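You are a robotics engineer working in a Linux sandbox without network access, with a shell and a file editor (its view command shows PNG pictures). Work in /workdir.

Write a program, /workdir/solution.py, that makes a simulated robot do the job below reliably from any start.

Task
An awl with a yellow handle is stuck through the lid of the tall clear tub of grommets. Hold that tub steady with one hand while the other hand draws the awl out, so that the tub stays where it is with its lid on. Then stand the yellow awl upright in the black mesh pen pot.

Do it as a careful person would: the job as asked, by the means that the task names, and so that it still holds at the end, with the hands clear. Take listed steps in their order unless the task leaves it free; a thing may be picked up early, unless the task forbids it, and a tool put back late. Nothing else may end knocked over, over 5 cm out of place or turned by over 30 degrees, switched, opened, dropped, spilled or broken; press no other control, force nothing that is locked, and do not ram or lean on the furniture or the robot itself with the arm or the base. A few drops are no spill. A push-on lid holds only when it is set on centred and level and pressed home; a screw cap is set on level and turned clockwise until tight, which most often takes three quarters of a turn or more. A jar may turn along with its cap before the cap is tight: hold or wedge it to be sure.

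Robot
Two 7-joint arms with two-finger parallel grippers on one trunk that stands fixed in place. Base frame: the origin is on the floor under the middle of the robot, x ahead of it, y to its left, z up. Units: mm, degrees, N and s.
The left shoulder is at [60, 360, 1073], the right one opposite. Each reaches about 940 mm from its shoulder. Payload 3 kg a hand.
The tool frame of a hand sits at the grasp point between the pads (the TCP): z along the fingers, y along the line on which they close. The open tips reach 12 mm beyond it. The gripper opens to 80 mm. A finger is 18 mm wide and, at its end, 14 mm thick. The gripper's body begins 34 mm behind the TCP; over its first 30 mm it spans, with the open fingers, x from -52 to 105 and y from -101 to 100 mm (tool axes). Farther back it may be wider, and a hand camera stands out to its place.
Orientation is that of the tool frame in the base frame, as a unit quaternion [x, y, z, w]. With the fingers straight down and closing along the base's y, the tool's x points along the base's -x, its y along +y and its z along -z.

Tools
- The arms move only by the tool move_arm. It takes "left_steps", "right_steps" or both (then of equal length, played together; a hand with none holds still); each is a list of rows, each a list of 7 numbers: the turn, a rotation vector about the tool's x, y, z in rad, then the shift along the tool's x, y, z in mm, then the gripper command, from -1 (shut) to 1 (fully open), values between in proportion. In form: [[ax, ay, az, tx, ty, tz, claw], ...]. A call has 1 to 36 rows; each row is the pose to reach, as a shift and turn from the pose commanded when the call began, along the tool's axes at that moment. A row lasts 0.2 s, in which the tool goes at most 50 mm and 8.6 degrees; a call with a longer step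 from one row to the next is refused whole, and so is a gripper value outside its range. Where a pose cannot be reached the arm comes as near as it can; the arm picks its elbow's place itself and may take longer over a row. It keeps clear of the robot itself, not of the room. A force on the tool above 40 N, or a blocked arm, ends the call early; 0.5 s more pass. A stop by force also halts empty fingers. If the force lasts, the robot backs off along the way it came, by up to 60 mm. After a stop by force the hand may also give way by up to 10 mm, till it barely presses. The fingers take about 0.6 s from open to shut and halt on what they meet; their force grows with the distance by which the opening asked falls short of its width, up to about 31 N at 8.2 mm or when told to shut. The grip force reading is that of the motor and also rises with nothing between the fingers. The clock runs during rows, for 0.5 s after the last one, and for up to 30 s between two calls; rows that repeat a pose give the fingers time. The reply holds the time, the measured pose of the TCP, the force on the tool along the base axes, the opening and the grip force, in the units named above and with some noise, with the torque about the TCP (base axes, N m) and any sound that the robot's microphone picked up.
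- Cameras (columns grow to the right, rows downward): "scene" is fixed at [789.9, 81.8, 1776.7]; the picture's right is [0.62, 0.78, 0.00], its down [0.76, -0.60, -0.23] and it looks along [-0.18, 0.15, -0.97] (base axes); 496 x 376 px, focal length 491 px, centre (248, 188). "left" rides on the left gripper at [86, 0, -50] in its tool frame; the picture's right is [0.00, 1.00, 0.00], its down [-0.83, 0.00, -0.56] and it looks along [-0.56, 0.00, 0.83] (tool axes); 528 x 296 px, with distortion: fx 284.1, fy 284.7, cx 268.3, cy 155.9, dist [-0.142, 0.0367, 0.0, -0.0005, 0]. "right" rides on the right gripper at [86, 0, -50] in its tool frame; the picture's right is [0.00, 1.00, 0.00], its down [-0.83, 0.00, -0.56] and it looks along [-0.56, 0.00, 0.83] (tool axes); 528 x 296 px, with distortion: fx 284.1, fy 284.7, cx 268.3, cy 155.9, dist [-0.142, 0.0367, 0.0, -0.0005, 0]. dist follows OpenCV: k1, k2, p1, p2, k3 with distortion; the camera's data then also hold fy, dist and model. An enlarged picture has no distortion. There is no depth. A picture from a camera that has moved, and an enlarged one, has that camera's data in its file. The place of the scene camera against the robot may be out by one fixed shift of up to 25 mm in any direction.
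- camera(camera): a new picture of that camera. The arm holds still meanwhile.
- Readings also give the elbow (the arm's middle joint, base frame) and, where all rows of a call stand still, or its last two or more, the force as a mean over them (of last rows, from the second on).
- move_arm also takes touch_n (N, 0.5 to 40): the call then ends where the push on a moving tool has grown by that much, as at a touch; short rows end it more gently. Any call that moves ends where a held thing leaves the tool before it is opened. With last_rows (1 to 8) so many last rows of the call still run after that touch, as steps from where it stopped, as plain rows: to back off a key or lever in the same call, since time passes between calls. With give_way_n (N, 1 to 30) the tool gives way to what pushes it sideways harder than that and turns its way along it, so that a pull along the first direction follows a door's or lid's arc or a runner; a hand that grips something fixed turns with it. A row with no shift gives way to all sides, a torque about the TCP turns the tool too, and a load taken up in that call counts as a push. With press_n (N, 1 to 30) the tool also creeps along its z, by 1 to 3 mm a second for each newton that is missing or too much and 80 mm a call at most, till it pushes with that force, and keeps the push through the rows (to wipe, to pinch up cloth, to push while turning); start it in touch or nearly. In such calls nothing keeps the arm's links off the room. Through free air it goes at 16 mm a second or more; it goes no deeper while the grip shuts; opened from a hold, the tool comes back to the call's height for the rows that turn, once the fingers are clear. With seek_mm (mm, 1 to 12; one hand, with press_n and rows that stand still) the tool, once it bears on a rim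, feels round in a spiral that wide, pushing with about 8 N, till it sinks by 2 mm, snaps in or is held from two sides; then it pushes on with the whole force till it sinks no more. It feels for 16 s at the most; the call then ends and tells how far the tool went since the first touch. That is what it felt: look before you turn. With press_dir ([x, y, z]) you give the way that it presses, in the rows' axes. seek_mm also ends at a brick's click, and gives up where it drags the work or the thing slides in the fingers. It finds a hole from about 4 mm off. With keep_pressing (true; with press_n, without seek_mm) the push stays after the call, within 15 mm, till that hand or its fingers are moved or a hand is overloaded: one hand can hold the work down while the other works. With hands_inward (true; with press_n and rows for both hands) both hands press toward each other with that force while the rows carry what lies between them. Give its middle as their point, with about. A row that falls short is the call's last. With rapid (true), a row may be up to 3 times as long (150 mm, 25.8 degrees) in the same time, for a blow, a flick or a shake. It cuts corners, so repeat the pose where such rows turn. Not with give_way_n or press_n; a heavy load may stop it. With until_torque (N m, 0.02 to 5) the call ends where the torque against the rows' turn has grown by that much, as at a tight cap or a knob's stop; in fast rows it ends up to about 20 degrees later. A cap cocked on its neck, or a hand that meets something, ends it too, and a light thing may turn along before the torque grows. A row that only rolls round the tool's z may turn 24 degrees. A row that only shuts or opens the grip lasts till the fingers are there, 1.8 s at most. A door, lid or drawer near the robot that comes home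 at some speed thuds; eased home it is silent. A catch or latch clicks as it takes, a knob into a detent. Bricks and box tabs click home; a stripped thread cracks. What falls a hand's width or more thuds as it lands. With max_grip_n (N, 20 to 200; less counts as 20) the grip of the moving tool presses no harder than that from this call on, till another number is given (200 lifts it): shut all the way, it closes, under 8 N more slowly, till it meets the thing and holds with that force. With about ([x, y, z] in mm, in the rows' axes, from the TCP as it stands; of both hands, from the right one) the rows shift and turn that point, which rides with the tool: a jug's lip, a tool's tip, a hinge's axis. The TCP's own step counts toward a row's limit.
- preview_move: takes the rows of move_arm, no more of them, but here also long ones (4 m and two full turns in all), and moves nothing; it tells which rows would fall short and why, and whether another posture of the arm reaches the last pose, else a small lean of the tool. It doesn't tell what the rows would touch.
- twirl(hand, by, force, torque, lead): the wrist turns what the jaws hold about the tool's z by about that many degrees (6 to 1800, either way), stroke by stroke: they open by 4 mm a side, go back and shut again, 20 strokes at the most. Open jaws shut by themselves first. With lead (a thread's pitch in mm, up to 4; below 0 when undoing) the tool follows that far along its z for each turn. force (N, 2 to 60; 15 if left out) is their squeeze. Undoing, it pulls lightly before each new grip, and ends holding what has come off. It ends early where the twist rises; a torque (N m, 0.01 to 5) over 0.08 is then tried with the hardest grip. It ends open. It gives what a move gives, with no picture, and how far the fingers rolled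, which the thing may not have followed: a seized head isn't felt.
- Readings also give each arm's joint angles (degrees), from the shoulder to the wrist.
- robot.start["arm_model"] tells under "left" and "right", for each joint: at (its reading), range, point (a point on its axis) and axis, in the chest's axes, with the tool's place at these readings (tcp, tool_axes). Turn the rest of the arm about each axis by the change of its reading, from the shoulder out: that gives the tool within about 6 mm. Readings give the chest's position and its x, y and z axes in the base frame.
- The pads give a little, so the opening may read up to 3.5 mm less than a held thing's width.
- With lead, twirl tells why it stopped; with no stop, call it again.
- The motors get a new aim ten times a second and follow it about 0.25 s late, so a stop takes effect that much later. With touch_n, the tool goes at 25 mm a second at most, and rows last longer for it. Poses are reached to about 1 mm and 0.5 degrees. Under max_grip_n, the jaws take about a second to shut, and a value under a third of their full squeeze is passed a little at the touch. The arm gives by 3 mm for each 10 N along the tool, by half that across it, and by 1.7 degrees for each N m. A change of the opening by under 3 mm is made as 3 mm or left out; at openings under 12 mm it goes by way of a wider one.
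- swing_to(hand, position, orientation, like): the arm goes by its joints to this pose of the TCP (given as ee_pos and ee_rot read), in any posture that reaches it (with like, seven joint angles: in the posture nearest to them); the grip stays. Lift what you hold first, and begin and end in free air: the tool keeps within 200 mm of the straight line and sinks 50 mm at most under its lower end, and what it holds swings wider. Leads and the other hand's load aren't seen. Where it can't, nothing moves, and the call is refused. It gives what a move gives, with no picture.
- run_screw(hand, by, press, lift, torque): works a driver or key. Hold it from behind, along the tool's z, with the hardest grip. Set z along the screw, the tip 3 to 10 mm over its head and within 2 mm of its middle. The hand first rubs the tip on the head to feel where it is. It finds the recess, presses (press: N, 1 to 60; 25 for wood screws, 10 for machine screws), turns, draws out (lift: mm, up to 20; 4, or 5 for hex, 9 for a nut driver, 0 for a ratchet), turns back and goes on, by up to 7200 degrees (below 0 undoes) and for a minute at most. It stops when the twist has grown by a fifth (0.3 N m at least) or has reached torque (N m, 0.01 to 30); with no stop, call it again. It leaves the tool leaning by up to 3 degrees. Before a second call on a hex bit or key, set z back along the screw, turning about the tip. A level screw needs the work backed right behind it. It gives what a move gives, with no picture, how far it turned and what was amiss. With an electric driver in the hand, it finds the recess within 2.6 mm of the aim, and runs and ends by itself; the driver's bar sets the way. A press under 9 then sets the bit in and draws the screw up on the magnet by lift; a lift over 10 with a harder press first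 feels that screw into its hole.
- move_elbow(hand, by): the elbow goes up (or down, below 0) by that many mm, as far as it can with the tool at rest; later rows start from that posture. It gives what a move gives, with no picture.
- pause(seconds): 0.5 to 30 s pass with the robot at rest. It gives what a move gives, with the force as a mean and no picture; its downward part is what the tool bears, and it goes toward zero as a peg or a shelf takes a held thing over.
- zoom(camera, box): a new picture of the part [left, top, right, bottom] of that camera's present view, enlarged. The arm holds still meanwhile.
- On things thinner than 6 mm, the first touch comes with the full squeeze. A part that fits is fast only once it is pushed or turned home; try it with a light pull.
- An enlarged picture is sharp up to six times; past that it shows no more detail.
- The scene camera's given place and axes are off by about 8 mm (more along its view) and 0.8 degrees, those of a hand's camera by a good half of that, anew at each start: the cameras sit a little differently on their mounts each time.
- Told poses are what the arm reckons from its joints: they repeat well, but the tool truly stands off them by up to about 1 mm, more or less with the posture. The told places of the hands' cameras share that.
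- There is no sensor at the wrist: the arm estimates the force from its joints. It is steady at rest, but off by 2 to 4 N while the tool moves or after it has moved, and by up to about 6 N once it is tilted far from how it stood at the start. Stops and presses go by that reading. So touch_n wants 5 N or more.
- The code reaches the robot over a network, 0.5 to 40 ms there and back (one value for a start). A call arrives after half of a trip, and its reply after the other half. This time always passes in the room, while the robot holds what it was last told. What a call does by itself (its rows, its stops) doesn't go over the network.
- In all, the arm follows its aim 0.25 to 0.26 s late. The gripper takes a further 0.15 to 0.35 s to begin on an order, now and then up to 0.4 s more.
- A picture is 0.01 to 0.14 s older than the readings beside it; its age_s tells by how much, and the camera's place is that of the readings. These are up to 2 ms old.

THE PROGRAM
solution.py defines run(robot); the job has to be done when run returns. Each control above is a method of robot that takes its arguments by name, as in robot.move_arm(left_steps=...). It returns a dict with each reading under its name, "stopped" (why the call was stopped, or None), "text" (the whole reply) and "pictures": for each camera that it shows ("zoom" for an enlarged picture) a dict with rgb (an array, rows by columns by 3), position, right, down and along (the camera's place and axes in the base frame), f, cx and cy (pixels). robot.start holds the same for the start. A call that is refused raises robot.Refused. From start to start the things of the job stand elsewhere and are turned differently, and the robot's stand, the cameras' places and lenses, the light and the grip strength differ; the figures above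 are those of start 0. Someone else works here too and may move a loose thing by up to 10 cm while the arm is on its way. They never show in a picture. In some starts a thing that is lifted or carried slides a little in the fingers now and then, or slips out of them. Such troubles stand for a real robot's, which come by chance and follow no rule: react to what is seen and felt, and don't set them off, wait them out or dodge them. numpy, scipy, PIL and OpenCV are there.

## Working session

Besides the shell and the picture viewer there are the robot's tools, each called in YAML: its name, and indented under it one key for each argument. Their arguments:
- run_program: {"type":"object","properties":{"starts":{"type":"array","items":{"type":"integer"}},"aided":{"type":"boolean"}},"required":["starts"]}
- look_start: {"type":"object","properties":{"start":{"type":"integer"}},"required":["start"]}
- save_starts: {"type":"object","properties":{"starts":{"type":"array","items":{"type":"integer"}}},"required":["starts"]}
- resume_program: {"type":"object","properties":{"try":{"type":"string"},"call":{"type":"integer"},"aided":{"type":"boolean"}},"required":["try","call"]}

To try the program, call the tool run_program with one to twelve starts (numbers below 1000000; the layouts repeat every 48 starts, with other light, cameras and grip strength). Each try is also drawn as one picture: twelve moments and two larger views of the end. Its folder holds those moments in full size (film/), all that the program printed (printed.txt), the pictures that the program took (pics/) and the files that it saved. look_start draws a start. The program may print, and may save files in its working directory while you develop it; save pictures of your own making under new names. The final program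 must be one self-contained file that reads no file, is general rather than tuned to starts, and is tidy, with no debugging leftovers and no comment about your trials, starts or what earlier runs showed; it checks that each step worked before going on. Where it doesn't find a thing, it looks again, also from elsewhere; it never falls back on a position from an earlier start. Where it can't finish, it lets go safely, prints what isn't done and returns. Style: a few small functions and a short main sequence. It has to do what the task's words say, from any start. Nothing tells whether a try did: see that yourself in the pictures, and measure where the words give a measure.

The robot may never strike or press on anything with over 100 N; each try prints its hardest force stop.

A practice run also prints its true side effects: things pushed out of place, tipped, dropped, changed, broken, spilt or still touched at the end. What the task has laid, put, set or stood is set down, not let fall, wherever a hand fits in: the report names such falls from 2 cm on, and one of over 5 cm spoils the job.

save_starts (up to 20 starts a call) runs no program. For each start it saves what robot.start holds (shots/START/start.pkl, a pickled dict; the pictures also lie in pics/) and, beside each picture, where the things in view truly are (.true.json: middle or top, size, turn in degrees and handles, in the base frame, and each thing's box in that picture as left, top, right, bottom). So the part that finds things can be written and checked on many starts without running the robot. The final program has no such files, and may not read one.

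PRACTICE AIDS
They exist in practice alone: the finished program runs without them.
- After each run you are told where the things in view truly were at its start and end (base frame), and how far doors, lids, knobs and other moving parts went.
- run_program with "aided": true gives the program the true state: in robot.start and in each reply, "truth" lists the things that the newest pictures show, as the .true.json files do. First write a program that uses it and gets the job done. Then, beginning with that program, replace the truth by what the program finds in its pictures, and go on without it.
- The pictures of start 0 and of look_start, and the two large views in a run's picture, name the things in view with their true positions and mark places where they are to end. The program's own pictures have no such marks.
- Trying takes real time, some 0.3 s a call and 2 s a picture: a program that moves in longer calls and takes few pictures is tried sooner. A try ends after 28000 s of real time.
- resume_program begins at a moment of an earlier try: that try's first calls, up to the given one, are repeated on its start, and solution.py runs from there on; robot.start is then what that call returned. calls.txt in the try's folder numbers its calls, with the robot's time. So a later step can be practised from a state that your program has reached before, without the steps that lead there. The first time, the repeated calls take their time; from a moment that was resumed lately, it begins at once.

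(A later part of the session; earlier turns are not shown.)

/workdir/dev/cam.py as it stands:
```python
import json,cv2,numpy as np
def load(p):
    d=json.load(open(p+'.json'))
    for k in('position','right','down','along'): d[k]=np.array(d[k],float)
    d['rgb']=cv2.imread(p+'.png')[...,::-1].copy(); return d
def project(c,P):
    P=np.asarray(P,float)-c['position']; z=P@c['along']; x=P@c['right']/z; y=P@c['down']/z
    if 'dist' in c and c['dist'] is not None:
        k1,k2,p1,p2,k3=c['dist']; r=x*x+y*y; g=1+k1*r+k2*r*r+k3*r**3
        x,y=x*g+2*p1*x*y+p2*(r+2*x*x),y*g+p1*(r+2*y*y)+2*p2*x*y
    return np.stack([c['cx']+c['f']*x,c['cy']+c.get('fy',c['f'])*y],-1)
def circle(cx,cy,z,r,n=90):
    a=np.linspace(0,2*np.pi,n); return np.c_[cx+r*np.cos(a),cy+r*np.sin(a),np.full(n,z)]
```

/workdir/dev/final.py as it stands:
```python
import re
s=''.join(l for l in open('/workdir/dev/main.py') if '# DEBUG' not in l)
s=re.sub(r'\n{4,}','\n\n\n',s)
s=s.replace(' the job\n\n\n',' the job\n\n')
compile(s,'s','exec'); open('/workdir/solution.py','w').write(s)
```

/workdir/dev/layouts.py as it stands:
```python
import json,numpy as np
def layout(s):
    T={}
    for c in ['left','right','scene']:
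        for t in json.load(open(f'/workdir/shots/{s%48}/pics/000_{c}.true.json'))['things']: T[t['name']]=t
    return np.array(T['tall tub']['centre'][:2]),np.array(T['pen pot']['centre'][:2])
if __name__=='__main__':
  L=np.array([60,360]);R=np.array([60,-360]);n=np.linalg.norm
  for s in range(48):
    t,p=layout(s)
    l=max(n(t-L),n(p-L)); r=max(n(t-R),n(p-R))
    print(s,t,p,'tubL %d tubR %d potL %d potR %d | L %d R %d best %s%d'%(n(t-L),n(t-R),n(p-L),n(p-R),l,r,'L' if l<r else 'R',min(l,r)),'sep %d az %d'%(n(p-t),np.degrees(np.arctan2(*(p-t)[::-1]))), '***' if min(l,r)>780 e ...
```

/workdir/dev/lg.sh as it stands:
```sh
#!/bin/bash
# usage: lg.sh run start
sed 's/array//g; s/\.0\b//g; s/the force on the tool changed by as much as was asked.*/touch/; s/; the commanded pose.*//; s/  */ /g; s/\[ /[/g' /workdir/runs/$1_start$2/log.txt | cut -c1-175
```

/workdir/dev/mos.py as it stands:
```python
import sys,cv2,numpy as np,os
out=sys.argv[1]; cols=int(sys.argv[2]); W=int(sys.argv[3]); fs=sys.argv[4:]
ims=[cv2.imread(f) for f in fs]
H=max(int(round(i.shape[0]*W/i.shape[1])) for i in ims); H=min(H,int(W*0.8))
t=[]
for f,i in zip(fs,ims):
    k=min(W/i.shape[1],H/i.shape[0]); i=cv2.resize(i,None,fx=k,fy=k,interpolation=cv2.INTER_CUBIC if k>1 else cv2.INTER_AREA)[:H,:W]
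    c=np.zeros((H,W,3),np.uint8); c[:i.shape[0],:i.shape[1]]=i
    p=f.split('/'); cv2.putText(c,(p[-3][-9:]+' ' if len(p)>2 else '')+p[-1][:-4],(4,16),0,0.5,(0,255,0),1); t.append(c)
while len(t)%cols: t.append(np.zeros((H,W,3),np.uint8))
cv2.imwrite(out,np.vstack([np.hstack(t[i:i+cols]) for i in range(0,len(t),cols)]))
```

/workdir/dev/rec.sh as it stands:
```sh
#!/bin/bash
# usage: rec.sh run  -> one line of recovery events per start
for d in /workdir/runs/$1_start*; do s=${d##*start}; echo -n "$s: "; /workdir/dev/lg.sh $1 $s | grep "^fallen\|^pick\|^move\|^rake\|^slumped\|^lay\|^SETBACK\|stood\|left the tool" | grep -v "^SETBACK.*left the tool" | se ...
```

```bash
cd /workdir; dev/rec.sh 048 600; dev/lg.sh 048 230 | tail -14 | cut -c1-150; dev/lg.sh 048 232 | grep "SETBACK\|trace \(pinched\|lifted\|down\|stood\|entry\)" | cut -c1-140 | head -24; python dev/mos.py /tmp/o.png 2 600 $(ls runs/046_start232/pics/*.png | tail -4)
```

```text
230: stood10 

232: @614,107/58 pick-l(-122,-15) @750,405/78 pick-l(-102,-15) @775,428/90 pick-l(-90,-15) @650,395/98 pick-l(-82,-15) @633,426/92 pick-l(-88,-15) stood10 

trace let go t 137.1 gap 9.6 F [-1.6, -1, 0.9] (([1.8, -1.1, 59.6]), [700, -128, 943], 1) [([702, -128, 812], -91), ([702, -128, 863], -91)]
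stand [105. 11. 0.] 27
carry 30 [0.1 -0.6 1. ] 0.2 [-3. 0. 6. 0. -5. 0. 1.]
carry 4 [0.3 0.8 -0.3] 0.2 [-2. 1. 5. -1. -5. 1. 1.]
find pen pot 130 [694. 156. 760.2] 0.65
find pen pot 12 [693.5 156.5 760.2] 0.69
trace entry t 146.2 gap 9.6 F [-0.8, -0.7, 1.3] (([1.2, -0.2, 60.6]), [697, 137, 943], 11) [([702, -128, 812], -91), ([702, -128, 863], -91)]
slide right [0.2 0.3 9.1] [-1.2, 0.1, 1.8] 9.6 stopped in row 14 (right hand): touch
down [0.2 0.3 1.1]
trace down t 155.6 gap 9.6 F [-1.2, 0.1, 1.8] (([1.2, 0.2, 61. ]), [699, 136, 819], 11) [([702, -128, 812], -91), ([702, -128, 863], -91)]
trace stood t 162.9 gap 19.5 F [-0.7, 0.1, 1.2] (([24.5, 0.8, 183. ]), [698, 136, 819], 10) [([702, -128, 812], -91), ([702, -128, 863], -91)]
find pen pot 130 [692.5 157.5 760.2] 0.74
find pen pot 12 [691.5 157. 760.2] 0.8
in pot True 288 0.61 0.09
trace pinched t 132.9 gap 10.1 F [-1.2, 0.8, -0.8] (([3.3, -1.6, 59.2]), [600, -107, 820], 1) [([600, -106, 812], -82), ([599, -106, 863], -
trace lifted t 136.7 gap 10.1 F [-2.4, 0.9, 0.1] (([3.9, -0.5, 59.8]), [601, -108, 944], 1) [([600, -106, 812], -82), ([599, -106, 863], -80
SETBACK 156.7 the awl is not in the fingers stopped in row 14 (left hand): the held thing left the tool
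trace pinched t 230 gap 11.2 F [-1.5, 0.4, 0.5] (([46.9, -1. , 22.7]), [614, 109, 765], 90) [([599, -106, 812], -84), ([599, -106, 863], -82
trace lifted t 234.6 gap 11.2 F [-1.9, -2, -1] (([46.9, -1.6, 22.4]), [614, 108, 890], 90) [([599, -106, 812], -84), ([599, -106, 863], -82)
SETBACK 243.5 the awl is not in the fingers stopped in row 1 (left hand): the held thing left the tool
trace pinched t 314 gap 11.2 F [-2.4, 0.8, 0] (([46. , -0.2, 22.4]), [750, 405, 765], 90) [([599, -106, 812], -84)]
trace lifted t 317.8 gap 11.2 F [0, 2.3, -0.6] (([46.2, -0.1, 22. ]), [750, 406, 890], 90) [([599, -106, 812], -84)]
SETBACK 319.7 the awl is not in the fingers stopped in row 5 (left hand): the held thing left the tool
trace pinched t 390.4 gap 11.2 F [-3.6, 2, 0.5] (([46.9, -0.9, 22.3]), [774, 429, 765], 90) [([599, -106, 812], -84)]
trace lifted t 394.3 gap 11.2 F [-1.9, 1.2, -0.6] (([47.7, -0.7, 21.9]), [774, 429, 891], 90) [([599, -106, 812], -84)]
SETBACK 401.9 the awl is not in the fingers stopped in row 7 (left hand): the held thing left the tool
trace pinched t 475.2 gap 11.2 F [-0.9, 1.4, 0.5] (([47.1, -1.1, 22.7]), [648, 397, 765], 89) [([599, -106, 812], -84)]
trace lifted t 478.9 gap 11.2 F [-2.9, 1.3, -2.8] (([46.9, -1.1, 22.2]), [648, 397, 890], 89) [([599, -106, 812], -84)]
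SETBACK 480.7 the awl is not in the fingers stopped in row 4 (left hand): the held thing left the tool
trace pinched t 552.7 gap 11.2 F [0.3, 0.8, 0] (([45.5, -0.6, 22.8]), [632, 427, 765], 90) [([599, -106, 812], -84)]
trace lifted t 556.5 gap 11.2 F [-2.9, 2.8, -2.6] (([46.1, -1.2, 22.6]), [631, 428, 890], 90) [([599, -106, 812], -84)]
trace entry t 566.5 gap 11.2 F [-0.4, 4.4, 1.4] (([45.8, -0.9, 22.7]), [677, 207, 944], 11) [([599, -106, 812], -84), ([599, -106, 863], -82
trace down t 575.6 gap 11.2 F [-0.3, 3.2, 4.5] (([46.5, -1. , 22.6]), [675, 208, 820], 11) [([599, -106, 812], -84), ([599, -106, 863], -82)
trace stood t 583 gap 20.2 F [1, 2.3, 0.5] (([159.2, -0. , 78.7]), [676, 208, 819], 10) [([599, -106, 812], -84), ([599, -106, 863], -82)]
```

View /tmp/o.png

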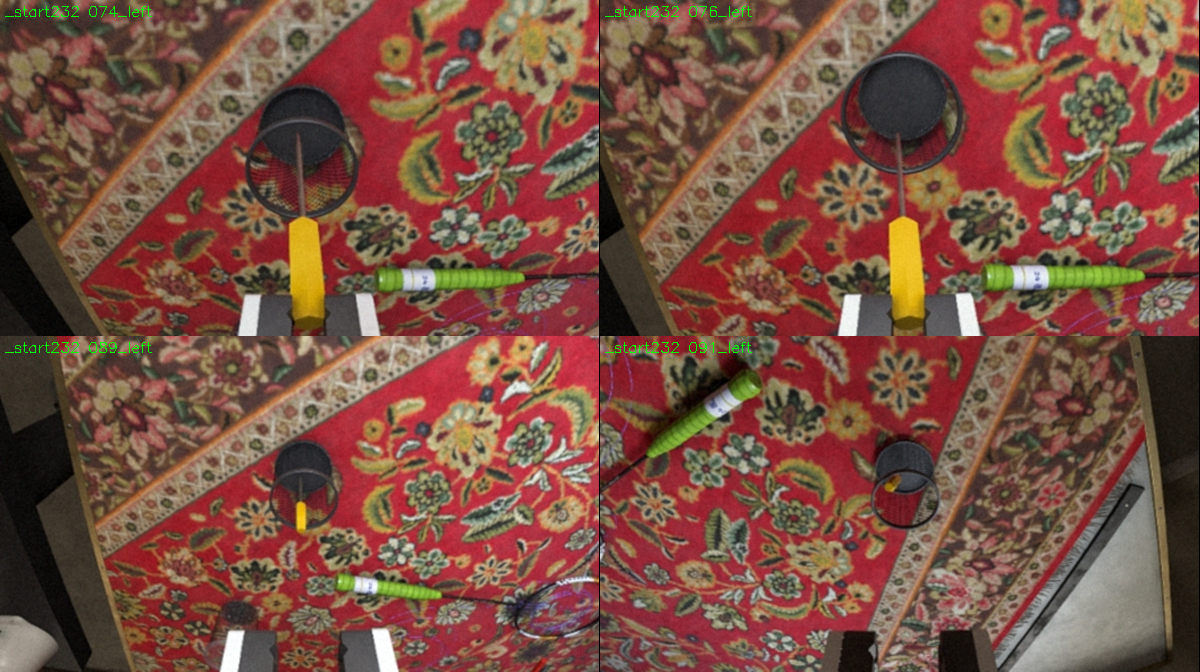

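```bash
cd /workdir; python dev/final.py; diff solution.py dev/solution_v9.py; grep -c "DEBUG" solution.py; grep -n "#" solution.py | cut -c1-140; python - <<'EOF'
import ast
t=ast.parse(open('/workdir/solution.py').read())
defs={n.name for n in ast.walk(t) if isinstance(n,(ast.FunctionDef,ast.ClassDef))}|{x.id for n in t.body if isinstance(n,ast.Assign) for x in ast.walk(n) if isinstance(x,ast.Name) and isinstance(x.ctx,ast.Store)}
used={n.id for n in ast.walk(t) if isinstance(n,ast.Name) and isinstance(n.ctx,ast.Load)}|{n.attr for n in ast.walk(t) if isinstance(n,ast.Attribute)}
print('unused:',defs-used)
EOF
md5sum solution.py
```

```text
205c205
<     if score < 0.27:
---
>     if score < 0.22:
0
16:# Sizes in mm; heights count from the table.
26:# How things look: (colour, height, inner radius, outer radius, weight) of level rings on one axis.
34:# Viewpoints of the left hand (x, y, azimuth, tilt); the right hand mirrors them.
41:# Grips on the lying awl: distances from the handle's end, skews, half turns and tilts of the hand.
42:# Only the first kind can stand the awl in the pot; the others serve to move it.
63:# ---------------------------------------------------------------- seeing
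210:# ---------------------------------------------------------------- planning
467:# ---------------------------------------------------------------- moving
592:# ---------------------------------------------------------------- the job
unused: {'run', '__init__'}
757e7826109a0c83090b30544f3feeab  solution.py
```

run_program:
  starts: [248,249,250,251,252,253,254,255,256,257,258,259]

```text
start 248: the program ran to its end; ended at 180 s after 75 calls; force stops 0; side effects: none; picture: runs/049_start248/film.png
truly, at the start (base frame, mm): tall tub middle [700.0, -110.0, 812.0], turned -90.0 degrees; grommet awl middle [699.0, -110.0, 819.0], turned -70.0 degrees; pen pot middle [629.0, 297.0, 809.0], turned 1.0 degrees; tall tub lid middle [700.0, -110.0, 863.0], turned -90.0 degrees
truly, at the end (base frame, mm): tall tub middle [701.0, -113.0, 812.0], turned -86.0 degrees; grommet awl middle [629.0, 273.0, 819.0], turned 3.0 degrees; pen pot middle [629.0, 297.0, 809.0], turned 1.0 degrees
Done: the awl stands in the pen pot.

start 249: the program ran to its end; ended at 167 s after 73 calls; force stops 0; side effects: none; picture: runs/049_start249/film.png
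truly, at the start (base frame, mm): tall tub middle [700.0, -324.0, 812.0], turned -90.0 degrees; grommet awl middle [699.0, -324.0, 819.0], turned -70.0 degrees; pen pot middle [646.0, -60.0, 809.0], turned -131.0 degrees; tall tub lid middle [700.0, -324.0, 863.0], turned -90.0 degrees
truly, at the end (base frame, mm): tall tub middle [704.0, -325.0, 812.0], turned -91.0 degrees; grommet awl middle [666.0, -72.0, 819.0], turned -60.0 degrees; pen pot middle [646.0, -60.0, 809.0], turned -131.0 degrees
truly, parts that move: tool case lid turns from 0 (shut) to 105 (open) degrees: -0 at the start, -0 to -0 on the way, -0 at the end
Done: the awl stands in the pen pot.

start 250: the program ran to its end; ended at 174 s after 74 calls; force stops 0; side effects: none; picture: runs/049_start250/film.png
truly, at the start (base frame, mm): tall tub middle [600.0, -264.0, 812.0], turned -90.0 degrees; grommet awl middle [599.0, -264.0, 819.0], turned -70.0 degrees; pen pot middle [673.0, -139.0, 809.0], turned 1.0 degrees; tall tub lid middle [600.0, -264.0, 863.0], turned -90.0 degrees
truly, at the end (base frame, mm): tall tub middle [600.0, -267.0, 812.0], turned -88.0 degrees; grommet awl middle [674.0, -163.0, 819.0], turned -59.0 degrees; pen pot middle [673.0, -139.0, 809.0], turned 1.0 degrees
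truly, parts that move: tool case lid turns from 0 (shut) to 105 (open) degrees: -0 at the start, -0 to -0 on the way, -0 at the end
Done: the awl stands in the pen pot.

start 251: the program ran to its end; ended at 158 s after 69 calls; force stops 0; side effects: none; picture: runs/049_start251/film.png
truly, at the start (base frame, mm): tall tub middle [596.0, -200.0, 812.0], turned -90.0 degrees; grommet awl middle [595.0, -200.0, 819.0], turned -70.0 degrees; pen pot middle [715.0, -58.0, 809.0], turned -162.0 degrees; tall tub lid middle [596.0, -200.0, 863.0], turned -90.0 degrees
truly, at the end (base frame, mm): tall tub middle [597.0, -199.0, 812.0], turned -92.0 degrees; grommet awl middle [702.0, -36.0, 819.0], turned -135.0 degrees; pen pot middle [715.0, -58.0, 809.0], turned -162.0 degrees
Looking again, because the awl is not in the fingers.
Done: the awl stands in the pen pot.

start 252: the program ran to its end; ended at 171 s after 73 calls; force stops 0; side effects: none; picture: runs/049_start252/film.png
truly, at the start (base frame, mm): tall tub middle [700.0, -215.0, 812.0], turned -90.0 degrees; grommet awl middle [699.0, -215.0, 819.0], turned -70.0 degrees; pen pot middle [525.0, 228.0, 809.0], turned -63.0 degrees; tall tub lid middle [700.0, -215.0, 863.0], turned -90.0 degrees
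truly, at the end (base frame, mm): tall tub middle [701.0, -217.0, 812.0], turned -88.0 degrees; grommet awl middle [535.0, 208.0, 819.0], turned -31.0 degrees; pen pot middle [525.0, 228.0, 809.0], turned -63.0 degrees
Done: the awl stands in the pen pot.

start 253: the program ran to its end; ended at 549 s after 252 calls; force stops 0; side effects: none; picture: runs/049_start253/film.png
truly, at the start (base frame, mm): tall tub middle [700.0, 27.0, 812.0], turned -90.0 degrees; grommet awl middle [699.0, 27.0, 819.0], turned -70.0 degrees; pen pot middle [831.0, 226.0, 809.0], turned -14.0 degrees; tall tub lid middle [700.0, 27.0, 863.0], turned -90.0 degrees
truly, at the end (base frame, mm): tall tub middle [700.0, 28.0, 812.0], turned -92.0 degrees; grommet awl middle [845.0, 240.0, 818.0], turned -44.0 degrees; pen pot middle [831.0, 226.0, 809.0], turned -14.0 degrees
Looking again, because the awl is not in the fingers.
Looking again, because the awl is not in the fingers.
Looking again, because the awl is not in the fingers.
Done: the awl stands in the pen pot.

start 254: the program ran to its end; ended at 180 s after 75 calls; force stops 0; side effects: none; picture: runs/049_start254/film.png
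truly, at the start (base frame, mm): tall tub middle [600.0, -215.0, 812.0], turned -90.0 degrees; grommet awl middle [599.0, -215.0, 819.0], turned -70.0 degrees; pen pot middle [522.0, 6.0, 809.0], turned 71.0 degrees; tall tub lid middle [600.0, -215.0, 863.0], turned -90.0 degrees
truly, at the end (base frame, mm): tall tub middle [602.0, -214.0, 812.0], turned -95.0 degrees; grommet awl middle [537.0, 22.0, 818.0], turned -105.0 degrees; pen pot middle [522.0, 6.0, 809.0], turned 71.0 degrees
truly, parts that move: tool case lid turns from 0 (shut) to 105 (open) degrees: -0 at the start, -0 to -0 on the way, -0 at the end
Done: the awl stands in the pen pot.

start 255: the program ran to its end; ended at 174 s after 73 calls; force stops 0; side effects: none; picture: runs/049_start255/film.png
truly, at the start (base frame, mm): tall tub middle [544.0, -200.0, 812.0], turned -90.0 degrees; grommet awl middle [543.0, -200.0, 819.0], turned -70.0 degrees; pen pot middle [575.0, -55.0, 809.0], turned -4.0 degrees; tall tub lid middle [544.0, -200.0, 863.0], turned -90.0 degrees
truly, at the end (base frame, mm): tall tub middle [545.0, -199.0, 812.0], turned -91.0 degrees; grommet awl middle [563.0, -71.0, 818.0], turned -89.0 degrees; pen pot middle [575.0, -55.0, 809.0], turned -4.0 degrees
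truly, parts that move: tool case lid turns from 0 (shut) to 105 (open) degrees: -0 at the start, -0 to -0 on the way, -0 at the end
Done: the awl stands in the pen pot.

start 256: the program ran to its end; ended at 175 s after 72 calls; force stops 0; side effects: none; picture: runs/049_start256/film.png
truly, at the start (base frame, mm): tall tub middle [600.0, -224.0, 812.0], turned -90.0 degrees; grommet awl middle [599.0, -224.0, 819.0], turned -70.0 degrees; pen pot middle [620.0, 29.0, 809.0], turned 107.0 degrees; tall tub lid middle [600.0, -224.0, 863.0], turned -90.0 degrees
truly, at the end (base frame, mm): tall tub middle [600.0, -227.0, 812.0], turned -89.0 degrees; grommet awl middle [620.0, 6.0, 819.0], turned -45.0 degrees; pen pot middle [620.0, 29.0, 809.0], turned 107.0 degrees
truly, parts that move: tool case lid turns from 0 (shut) to 105 (open) degrees: -0 at the start, -0 to -0 on the way, -0 at the end
Done: the awl stands in the pen pot.

start 257: the program ran to its end; ended at 173 s after 73 calls; force stops 0; side effects: none; picture: runs/049_start257/film.png
truly, at the start (base frame, mm): tall tub middle [600.0, 3.0, 812.0], turned -90.0 degrees; grommet awl middle [599.0, 3.0, 819.0], turned -70.0 degrees; pen pot middle [563.0, 335.0, 809.0], turned -111.0 degrees; tall tub lid middle [600.0, 3.0, 863.0], turned -90.0 degrees
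truly, at the end (base frame, mm): tall tub middle [601.0, 4.0, 812.0], turned -92.0 degrees; grommet awl middle [563.0, 315.0, 818.0], turned -60.0 degrees; pen pot middle [563.0, 335.0, 809.0], turned -111.0 degrees
truly, parts that move: tool case lid turns from 0 (shut) to 105 (open) degrees: -0 at the start, -0 to -0 on the way, -0 at the end
Done: the awl stands in the pen pot.

start 258: the program ran to its end; ended at 174 s after 74 calls; force stops 0; side effects: none; picture: runs/049_start258/film.png
truly, at the start (base frame, mm): tall tub middle [650.0, 10.0, 812.0], turned -90.0 degrees; grommet awl middle [649.0, 10.0, 819.0], turned -70.0 degrees; pen pot middle [673.0, 199.0, 809.0], turned -21.0 degrees; tall tub lid middle [650.0, 10.0, 863.0], turned -90.0 degrees
truly, at the end (base frame, mm): tall tub middle [650.0, 11.0, 812.0], turned -92.0 degrees; grommet awl middle [678.0, 177.0, 818.0], turned -44.0 degrees; pen pot middle [673.0, 199.0, 809.0], turned -21.0 degrees
truly, parts that move: tool case lid turns from 0 (shut) to 105 (open) degrees: -0 at the start, -0 to -0 on the way, -0 at the end
Done: the awl stands in the pen pot.

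start 259: the program ran to its end; ended at 169 s after 73 calls; force stops 0; side effects: none; picture: runs/049_start259/film.png
truly, at the start (base frame, mm): tall tub middle [549.0, -100.0, 812.0], turned -90.0 degrees; grommet awl middle [548.0, -100.0, 819.0], turned -70.0 degrees; pen pot middle [578.0, 386.0, 809.0], turned 156.0 degrees; tall tub lid middle [549.0, -100.0, 863.0], turned -90.0 degrees
truly, at the end (base frame, mm): tall tub middle [550.0, -98.0, 812.0], turned -93.0 degrees; grommet awl middle [598.0, 380.0, 818.0], turned 14.0 degrees; pen pot middle [578.0, 386.0, 809.0], turned 157.0 degrees
truly, parts that move: tool case lid turns from 0 (shut) to 105 (open) degrees: -0 at the start, -0 to -0 on the way, -0 at the end
Done: the awl stands in the pen pot.
```

```bash
cd /workdir; ls runs/049_start251/film | tail -4; tail -16 runs/049_start251/calls.txt | tr '\n' ';'; echo; cat > /tmp/ends.py <<'EOF'
import sys,glob,cv2,numpy as np; sys.path.insert(0,'/workdir/dev')
from cam import load,project
from layouts import layout
T=[]
for d in sorted(glob.glob('/workdir/runs/%s_start*'%sys.argv[1])):
    s=int(d.split('start')[-1]); tub,pot=layout(s%48); fs=sorted(glob.glob(d+'/pics/*.png')); row=[]
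    for f in fs[-2:]:
        c=load(f[:-4]); u=project(c,np.r_[pot,815]); row.append(cv2.resize(cv2.getRectSubPix(c['rgb'][...,::-1].copy(),(100,100),tuple(map(float,u))),(150,150),interpolation=cv2.INTER_CUBIC))
    im=np.hstack(row); cv2.putText(im,str(s),(3,14),0,.5,(0,255,0),1); T.append(im)
cv2.imwrite('/tmp/o.png',np.vstack([np.hstack(T[i:i+4]) for i in range(0,len(T),4)]))
EOF
python /tmp/ends.py 049
```

```text
08_118s.png
09_133s.png
10_141s.png
11_158s.png
54 132.9 s move_arm;55 132.9 s camera;56 134.1 s move_arm;57 134.1 s camera;58 135.1 s move_arm;59 139.3 s move_arm;60 141.2 s move_arm;61 143.7 s move_arm;62 146.4 s swing_to;63 147.1 s swing_to;64 150.1 s swing_to;65 150.1 s camera;66 154.4 s swing_to;67 154.4 s camera;68 155.1 s swing_to;69 157.6 s swing_to;
```

View /tmp/o.png

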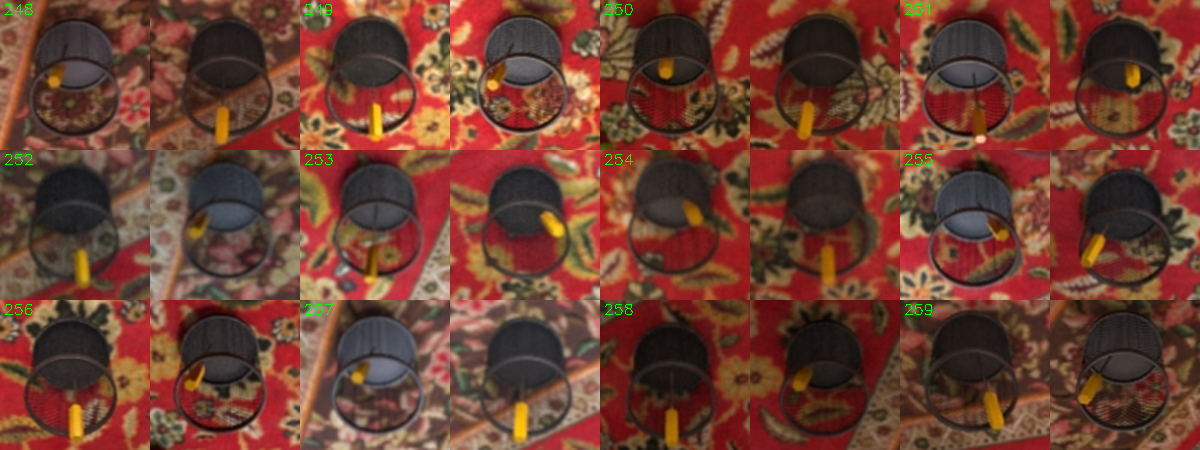

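View /workdir/runs/049_start251/film.png

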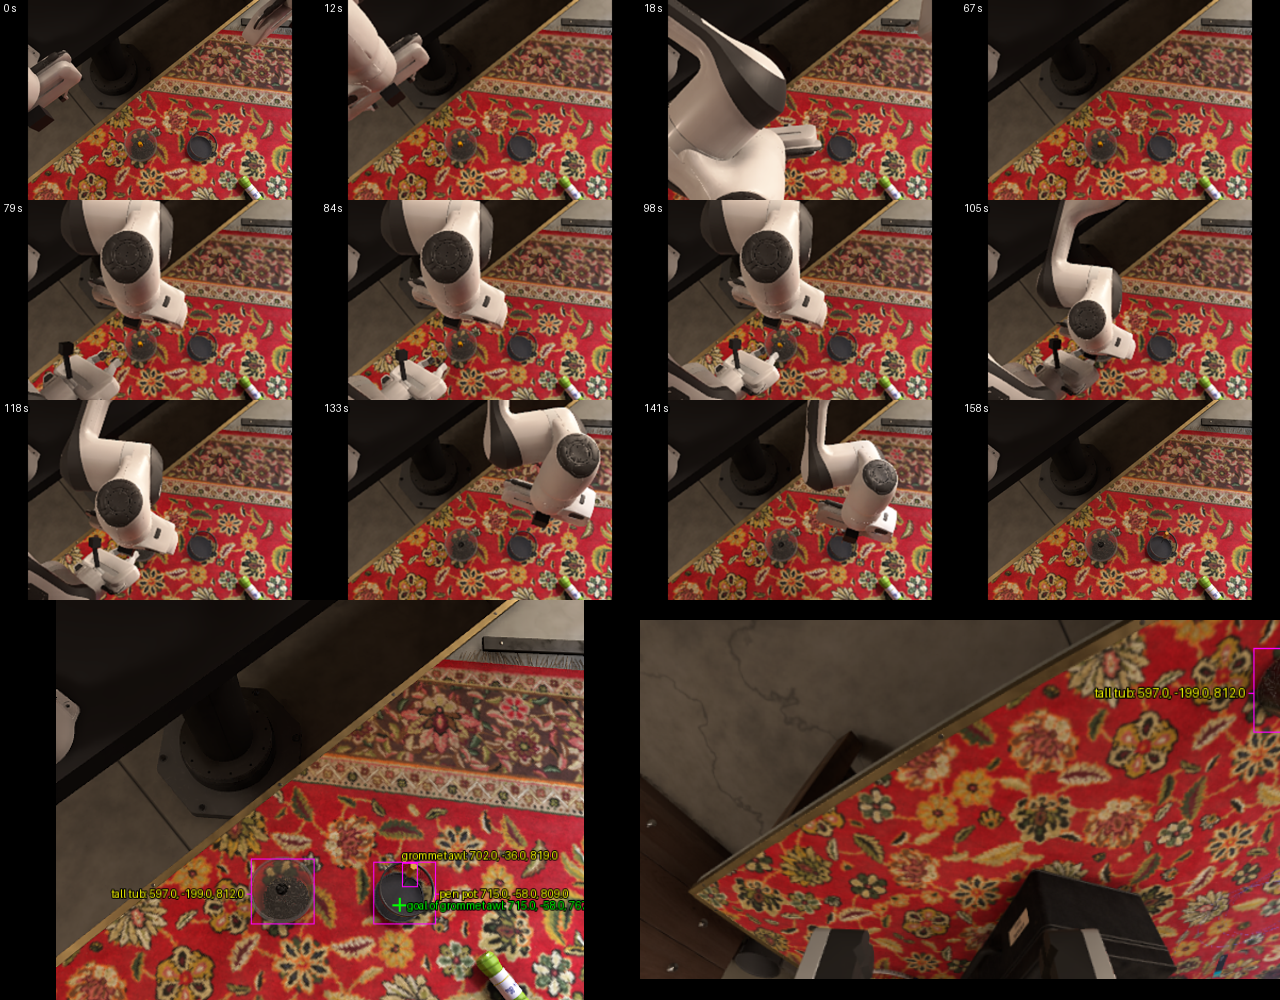

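View /workdir/runs/049_start253/film.png

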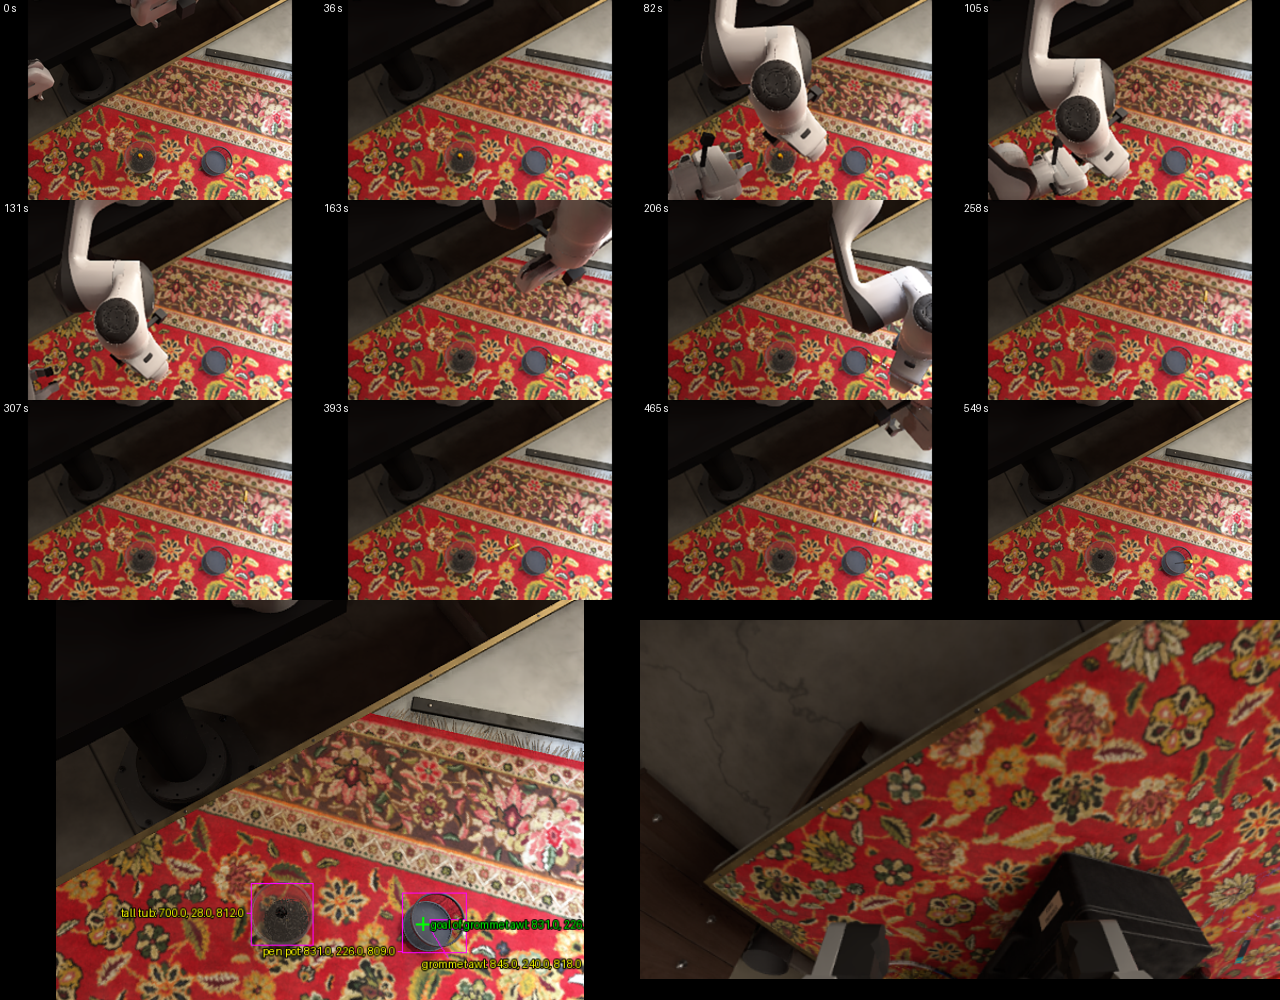

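run_program:
  starts: [283,260,261,262,263,264,265,266,267,268,269,270]

```text
start 283: the program ran to its end; ended at 174 s after 72 calls; force stops 0; side effects: none; picture: runs/050_start283/film.png
truly, at the start (base frame, mm): tall tub middle [498.0, -150.0, 812.0], turned -90.0 degrees; grommet awl middle [497.0, -150.0, 819.0], turned -70.0 degrees; pen pot middle [384.0, 325.0, 809.0], turned 51.0 degrees; tall tub lid middle [498.0, -150.0, 863.0], turned -90.0 degrees
truly, at the end (base frame, mm): tall tub middle [497.0, -153.0, 812.0], turned -91.0 degrees; grommet awl middle [395.0, 306.0, 819.0], turned -28.0 degrees; pen pot middle [384.0, 325.0, 809.0], turned 51.0 degrees
truly, parts that move: tool case lid turns from 0 (shut) to 105 (open) degrees: -0 at the start, -0 to -0 on the way, -0 at the end
Done: the awl stands in the pen pot.

start 260: the program ran to its end; ended at 168 s after 73 calls; force stops 0; side effects: none; picture: runs/050_start260/film.png
truly, at the start (base frame, mm): tall tub middle [650.0, -204.0, 812.0], turned -90.0 degrees; grommet awl middle [649.0, -204.0, 819.0], turned -70.0 degrees; pen pot middle [499.0, -46.0, 809.0], turned -54.0 degrees; tall tub lid middle [650.0, -204.0, 863.0], turned -90.0 degrees
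truly, at the end (base frame, mm): tall tub middle [652.0, -205.0, 812.0], turned -90.0 degrees; grommet awl middle [499.0, -26.0, 818.0], turned -41.0 degrees; pen pot middle [499.0, -46.0, 809.0], turned -54.0 degrees
truly, parts that move: tool case lid turns from 0 (shut) to 105 (open) degrees: -0 at the start, -0 to -0 on the way, -0 at the end
Done: the awl stands in the pen pot.

start 261: the program ran to its end; ended at 175 s after 75 calls; force stops 0; side effects: none; picture: runs/050_start261/film.png
truly, at the start (base frame, mm): tall tub middle [650.0, -261.0, 812.0], turned -90.0 degrees; grommet awl middle [649.0, -261.0, 819.0], turned -70.0 degrees; pen pot middle [539.0, -96.0, 809.0], turned -135.0 degrees; tall tub lid middle [650.0, -261.0, 863.0], turned -90.0 degrees
truly, at the end (base frame, mm): tall tub middle [648.0, -263.0, 812.0], turned -94.0 degrees; grommet awl middle [540.0, -77.0, 818.0], turned -59.0 degrees; pen pot middle [539.0, -96.0, 809.0], turned -135.0 degrees
truly, parts that move: tool case lid turns from 0 (shut) to 105 (open) degrees: -0 at the start, -0 to -0 on the way, -0 at the end
Done: the awl stands in the pen pot.

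start 262: the program ran to its end; ended at 176 s after 75 calls; force stops 0; side effects: none; picture: runs/050_start262/film.png
truly, at the start (base frame, mm): tall tub middle [650.0, -8.0, 812.0], turned -90.0 degrees; grommet awl middle [649.0, -8.0, 819.0], turned -70.0 degrees; pen pot middle [741.0, 163.0, 809.0], turned -158.0 degrees; tall tub lid middle [650.0, -8.0, 863.0], turned -90.0 degrees
truly, at the end (base frame, mm): tall tub middle [652.0, -7.0, 812.0], turned -96.0 degrees; grommet awl middle [749.0, 144.0, 818.0], turned -35.0 degrees; pen pot middle [741.0, 163.0, 809.0], turned -158.0 degrees
Done: the awl stands in the pen pot.

start 263: the program ran to its end; ended at 158 s after 72 calls; force stops 0; side effects: none; picture: runs/050_start263/film.png
truly, at the start (base frame, mm): tall tub middle [650.0, -279.0, 812.0], turned -90.0 degrees; grommet awl middle [649.0, -279.0, 819.0], turned -70.0 degrees; pen pot middle [504.0, -93.0, 809.0], turned 155.0 degrees; tall tub lid middle [650.0, -279.0, 863.0], turned -90.0 degrees
truly, at the end (base frame, mm): tall tub middle [650.0, -283.0, 812.0], turned -93.0 degrees; grommet awl middle [504.0, -73.0, 818.0], turned -45.0 degrees; pen pot middle [504.0, -93.0, 809.0], turned 155.0 degrees
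Done: the awl stands in the pen pot.

start 264: the program ran to its end; ended at 170 s after 72 calls; force stops 0; side effects: none; picture: runs/050_start264/film.png
truly, at the start (base frame, mm): tall tub middle [600.0, -92.0, 812.0], turned -90.0 degrees; grommet awl middle [599.0, -92.0, 819.0], turned -70.0 degrees; pen pot middle [479.0, 222.0, 809.0], turned 124.0 degrees; tall tub lid middle [600.0, -92.0, 863.0], turned -90.0 degrees
truly, at the end (base frame, mm): tall tub middle [599.0, -96.0, 812.0], turned -93.0 degrees; grommet awl middle [490.0, 202.0, 818.0], turned -73.0 degrees; pen pot middle [479.0, 222.0, 809.0], turned 124.0 degrees
truly, parts that move: tool case lid turns from 0 (shut) to 105 (open) degrees: -0 at the start, -0 to -0 on the way, -0 at the end
Done: the awl stands in the pen pot.

start 265: the program ran to its end; ended at 171 s after 72 calls; force stops 0; side effects: none; picture: runs/050_start265/film.png
truly, at the start (base frame, mm): tall tub middle [561.0, -100.0, 812.0], turned -90.0 degrees; grommet awl middle [560.0, -100.0, 819.0], turned -70.0 degrees; pen pot middle [573.0, 92.0, 809.0], turned 150.0 degrees; tall tub lid middle [561.0, -100.0, 863.0], turned -90.0 degrees
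truly, at the end (base frame, mm): tall tub middle [560.0, -98.0, 812.0], turned -88.0 degrees; grommet awl middle [563.0, 73.0, 818.0], turned -65.0 degrees; pen pot middle [573.0, 92.0, 809.0], turned 150.0 degrees
Done: the awl stands in the pen pot.

start 266: the program ran to its end; ended at 282 s after 129 calls; force stops 0; side effects: none; picture: runs/050_start266/film.png
truly, at the start (base frame, mm): tall tub middle [650.0, -76.0, 812.0], turned -90.0 degrees; grommet awl middle [649.0, -76.0, 819.0], turned -70.0 degrees; pen pot middle [659.0, 405.0, 809.0], turned -43.0 degrees; tall tub lid middle [650.0, -76.0, 863.0], turned -90.0 degrees
truly, at the end (base frame, mm): tall tub middle [651.0, -75.0, 812.0], turned -91.0 degrees; grommet awl middle [670.0, 388.0, 818.0], turned 26.0 degrees; pen pot middle [660.0, 407.0, 809.0], turned -45.0 degrees
truly, parts that move: tool case lid turns from 0 (shut) to 105 (open) degrees: -0 at the start, -0 to -0 on the way, -0 at the end
Looking again, because the awl is not in the fingers.
Looking again, because the awl has slipped.
Looking again, because the awl has slipped.
Done: the awl stands in the pen pot.

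start 267: the program ran to its end; ended at 165 s after 71 calls; force stops 0; side effects: none; picture: runs/050_start267/film.png
truly, at the start (base frame, mm): tall tub middle [609.0, -150.0, 812.0], turned -90.0 degrees; grommet awl middle [608.0, -150.0, 819.0], turned -70.0 degrees; pen pot middle [796.0, 135.0, 809.0], turned 98.0 degrees; tall tub lid middle [609.0, -150.0, 863.0], turned -90.0 degrees
truly, at the end (base frame, mm): tall tub middle [608.0, -147.0, 812.0], turned -90.0 degrees; grommet awl middle [792.0, 113.0, 819.0], turned -76.0 degrees; pen pot middle [796.0, 134.0, 809.0], turned 98.0 degrees
Done: the awl stands in the pen pot.

start 268: the program ran to its end; ended at 283 s after 128 calls; force stops 0; side effects: none; picture: runs/050_start268/film.png
truly, at the start (base frame, mm): tall tub middle [650.0, 22.0, 812.0], turned -90.0 degrees; grommet awl middle [649.0, 22.0, 819.0], turned -70.0 degrees; pen pot middle [508.0, 255.0, 809.0], turned -98.0 degrees; tall tub lid middle [650.0, 22.0, 863.0], turned -90.0 degrees
truly, at the end (base frame, mm): tall tub middle [652.0, 24.0, 812.0], turned -94.0 degrees; grommet awl middle [509.0, 277.0, 819.0], turned -1.0 degrees; pen pot middle [507.0, 255.0, 809.0], turned -97.0 degrees
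truly, parts that move: tool case lid turns from 0 (shut) to 105 (open) degrees: -0 at the start, -0 to -0 on the way, -0 at the end
Looking again, because the awl is not in the fingers.
Looking again, because the awl is not in the fingers.
Looking again, because the right hand did not get through.
Done: the awl stands in the pen pot.

start 269: the program ran to its end; ended at 179 s after 76 calls; force stops 0; side effects: none; picture: runs/050_start269/film.png
truly, at the start (base frame, mm): tall tub middle [700.0, -43.0, 812.0], turned -90.0 degrees; grommet awl middle [699.0, -43.0, 819.0], turned -70.0 degrees; pen pot middle [563.0, 98.0, 809.0], turned 5.0 degrees; tall tub lid middle [700.0, -43.0, 863.0], turned -90.0 degrees
truly, at the end (base frame, mm): tall tub middle [702.0, -42.0, 812.0], turned -94.0 degrees; grommet awl middle [559.0, 79.0, 818.0], turned -120.0 degrees; pen pot middle [563.0, 98.0, 809.0], turned 5.0 degrees
Done: the awl stands in the pen pot.

start 270: the program ran to its end; ended at 177 s after 75 calls; force stops 0; side effects: none; picture: runs/050_start270/film.png
truly, at the start (base frame, mm): tall tub middle [650.0, -55.0, 812.0], turned -90.0 degrees; grommet awl middle [649.0, -55.0, 819.0], turned -70.0 degrees; pen pot middle [588.0, 412.0, 809.0], turned -88.0 degrees; tall tub lid middle [650.0, -55.0, 863.0], turned -90.0 degrees
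truly, at the end (base frame, mm): tall tub middle [650.0, -55.0, 812.0], turned -92.0 degrees; grommet awl middle [588.0, 392.0, 818.0], turned -61.0 degrees; pen pot middle [588.0, 412.0, 809.0], turned -88.0 degrees
Done: the awl stands in the pen pot.
```

```bash
cd /workdir; python /tmp/ends.py 050; python - <<'EOF'
import sys,glob,cv2,numpy as np; sys.path.insert(0,'/workdir/dev')
from cam import load,project
from layouts import layout
R=[cv2.imread('/tmp/o.png')]
for s in (266,268):
    tub,pot=layout(s%48); row=[]
    for f in sorted(glob.glob('/workdir/runs/050_start%d/pics/*.png'%s))[-12:]:
        c=load(f[:-4]); u=project(c,np.r_[pot,815]); im=cv2.resize(cv2.getRectSubPix(c['rgb'][...,::-1].copy(),(110,110),tuple(map(float,u))),(100,100)); cv2.putText(im,'%d %s'%(s,f.split('/')[-1][:3]),(2,11),0,.38,(0,255,0),1); row.append(im)
    R.append(np.hstack(row))
cv2.imwrite('/tmp/o.png',np.vstack(R))
EOF
md5sum solution.py runs/049_start248/solution.py runs/050_start270/solution.py; grep -c "open(\|DEBUG\|truth" solution.py
```

```text
757e7826109a0c83090b30544f3feeab  solution.py
757e7826109a0c83090b30544f3feeab  runs/049_start248/solution.py
757e7826109a0c83090b30544f3feeab  runs/050_start270/solution.py
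0
```

View /tmp/o.png

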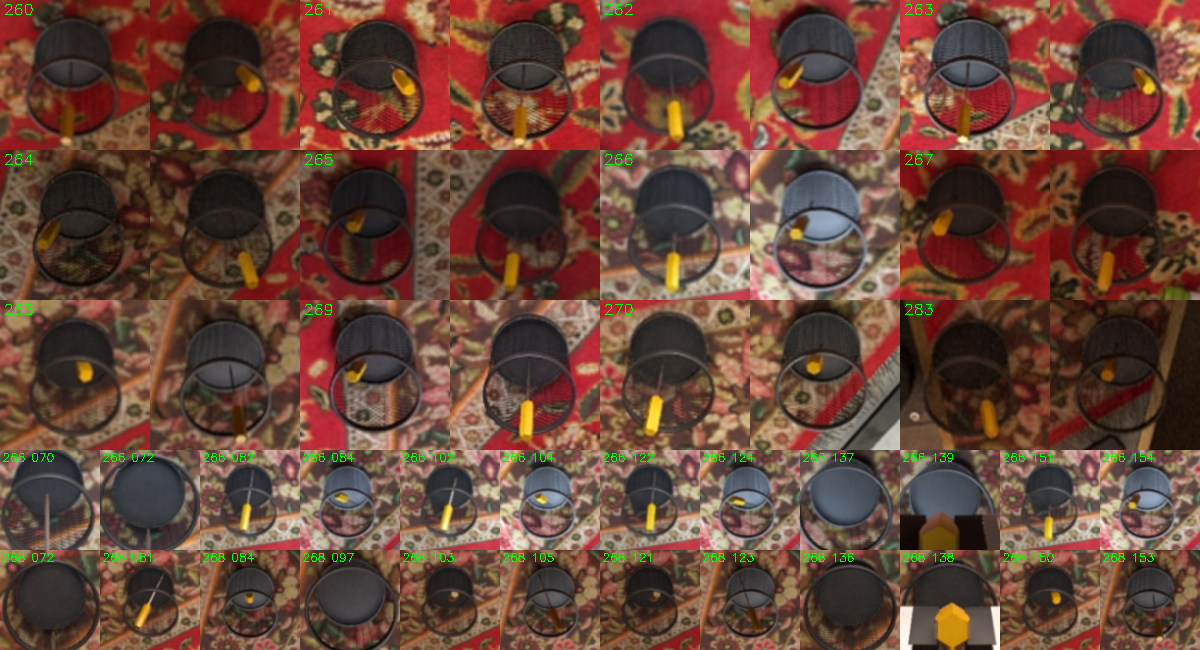

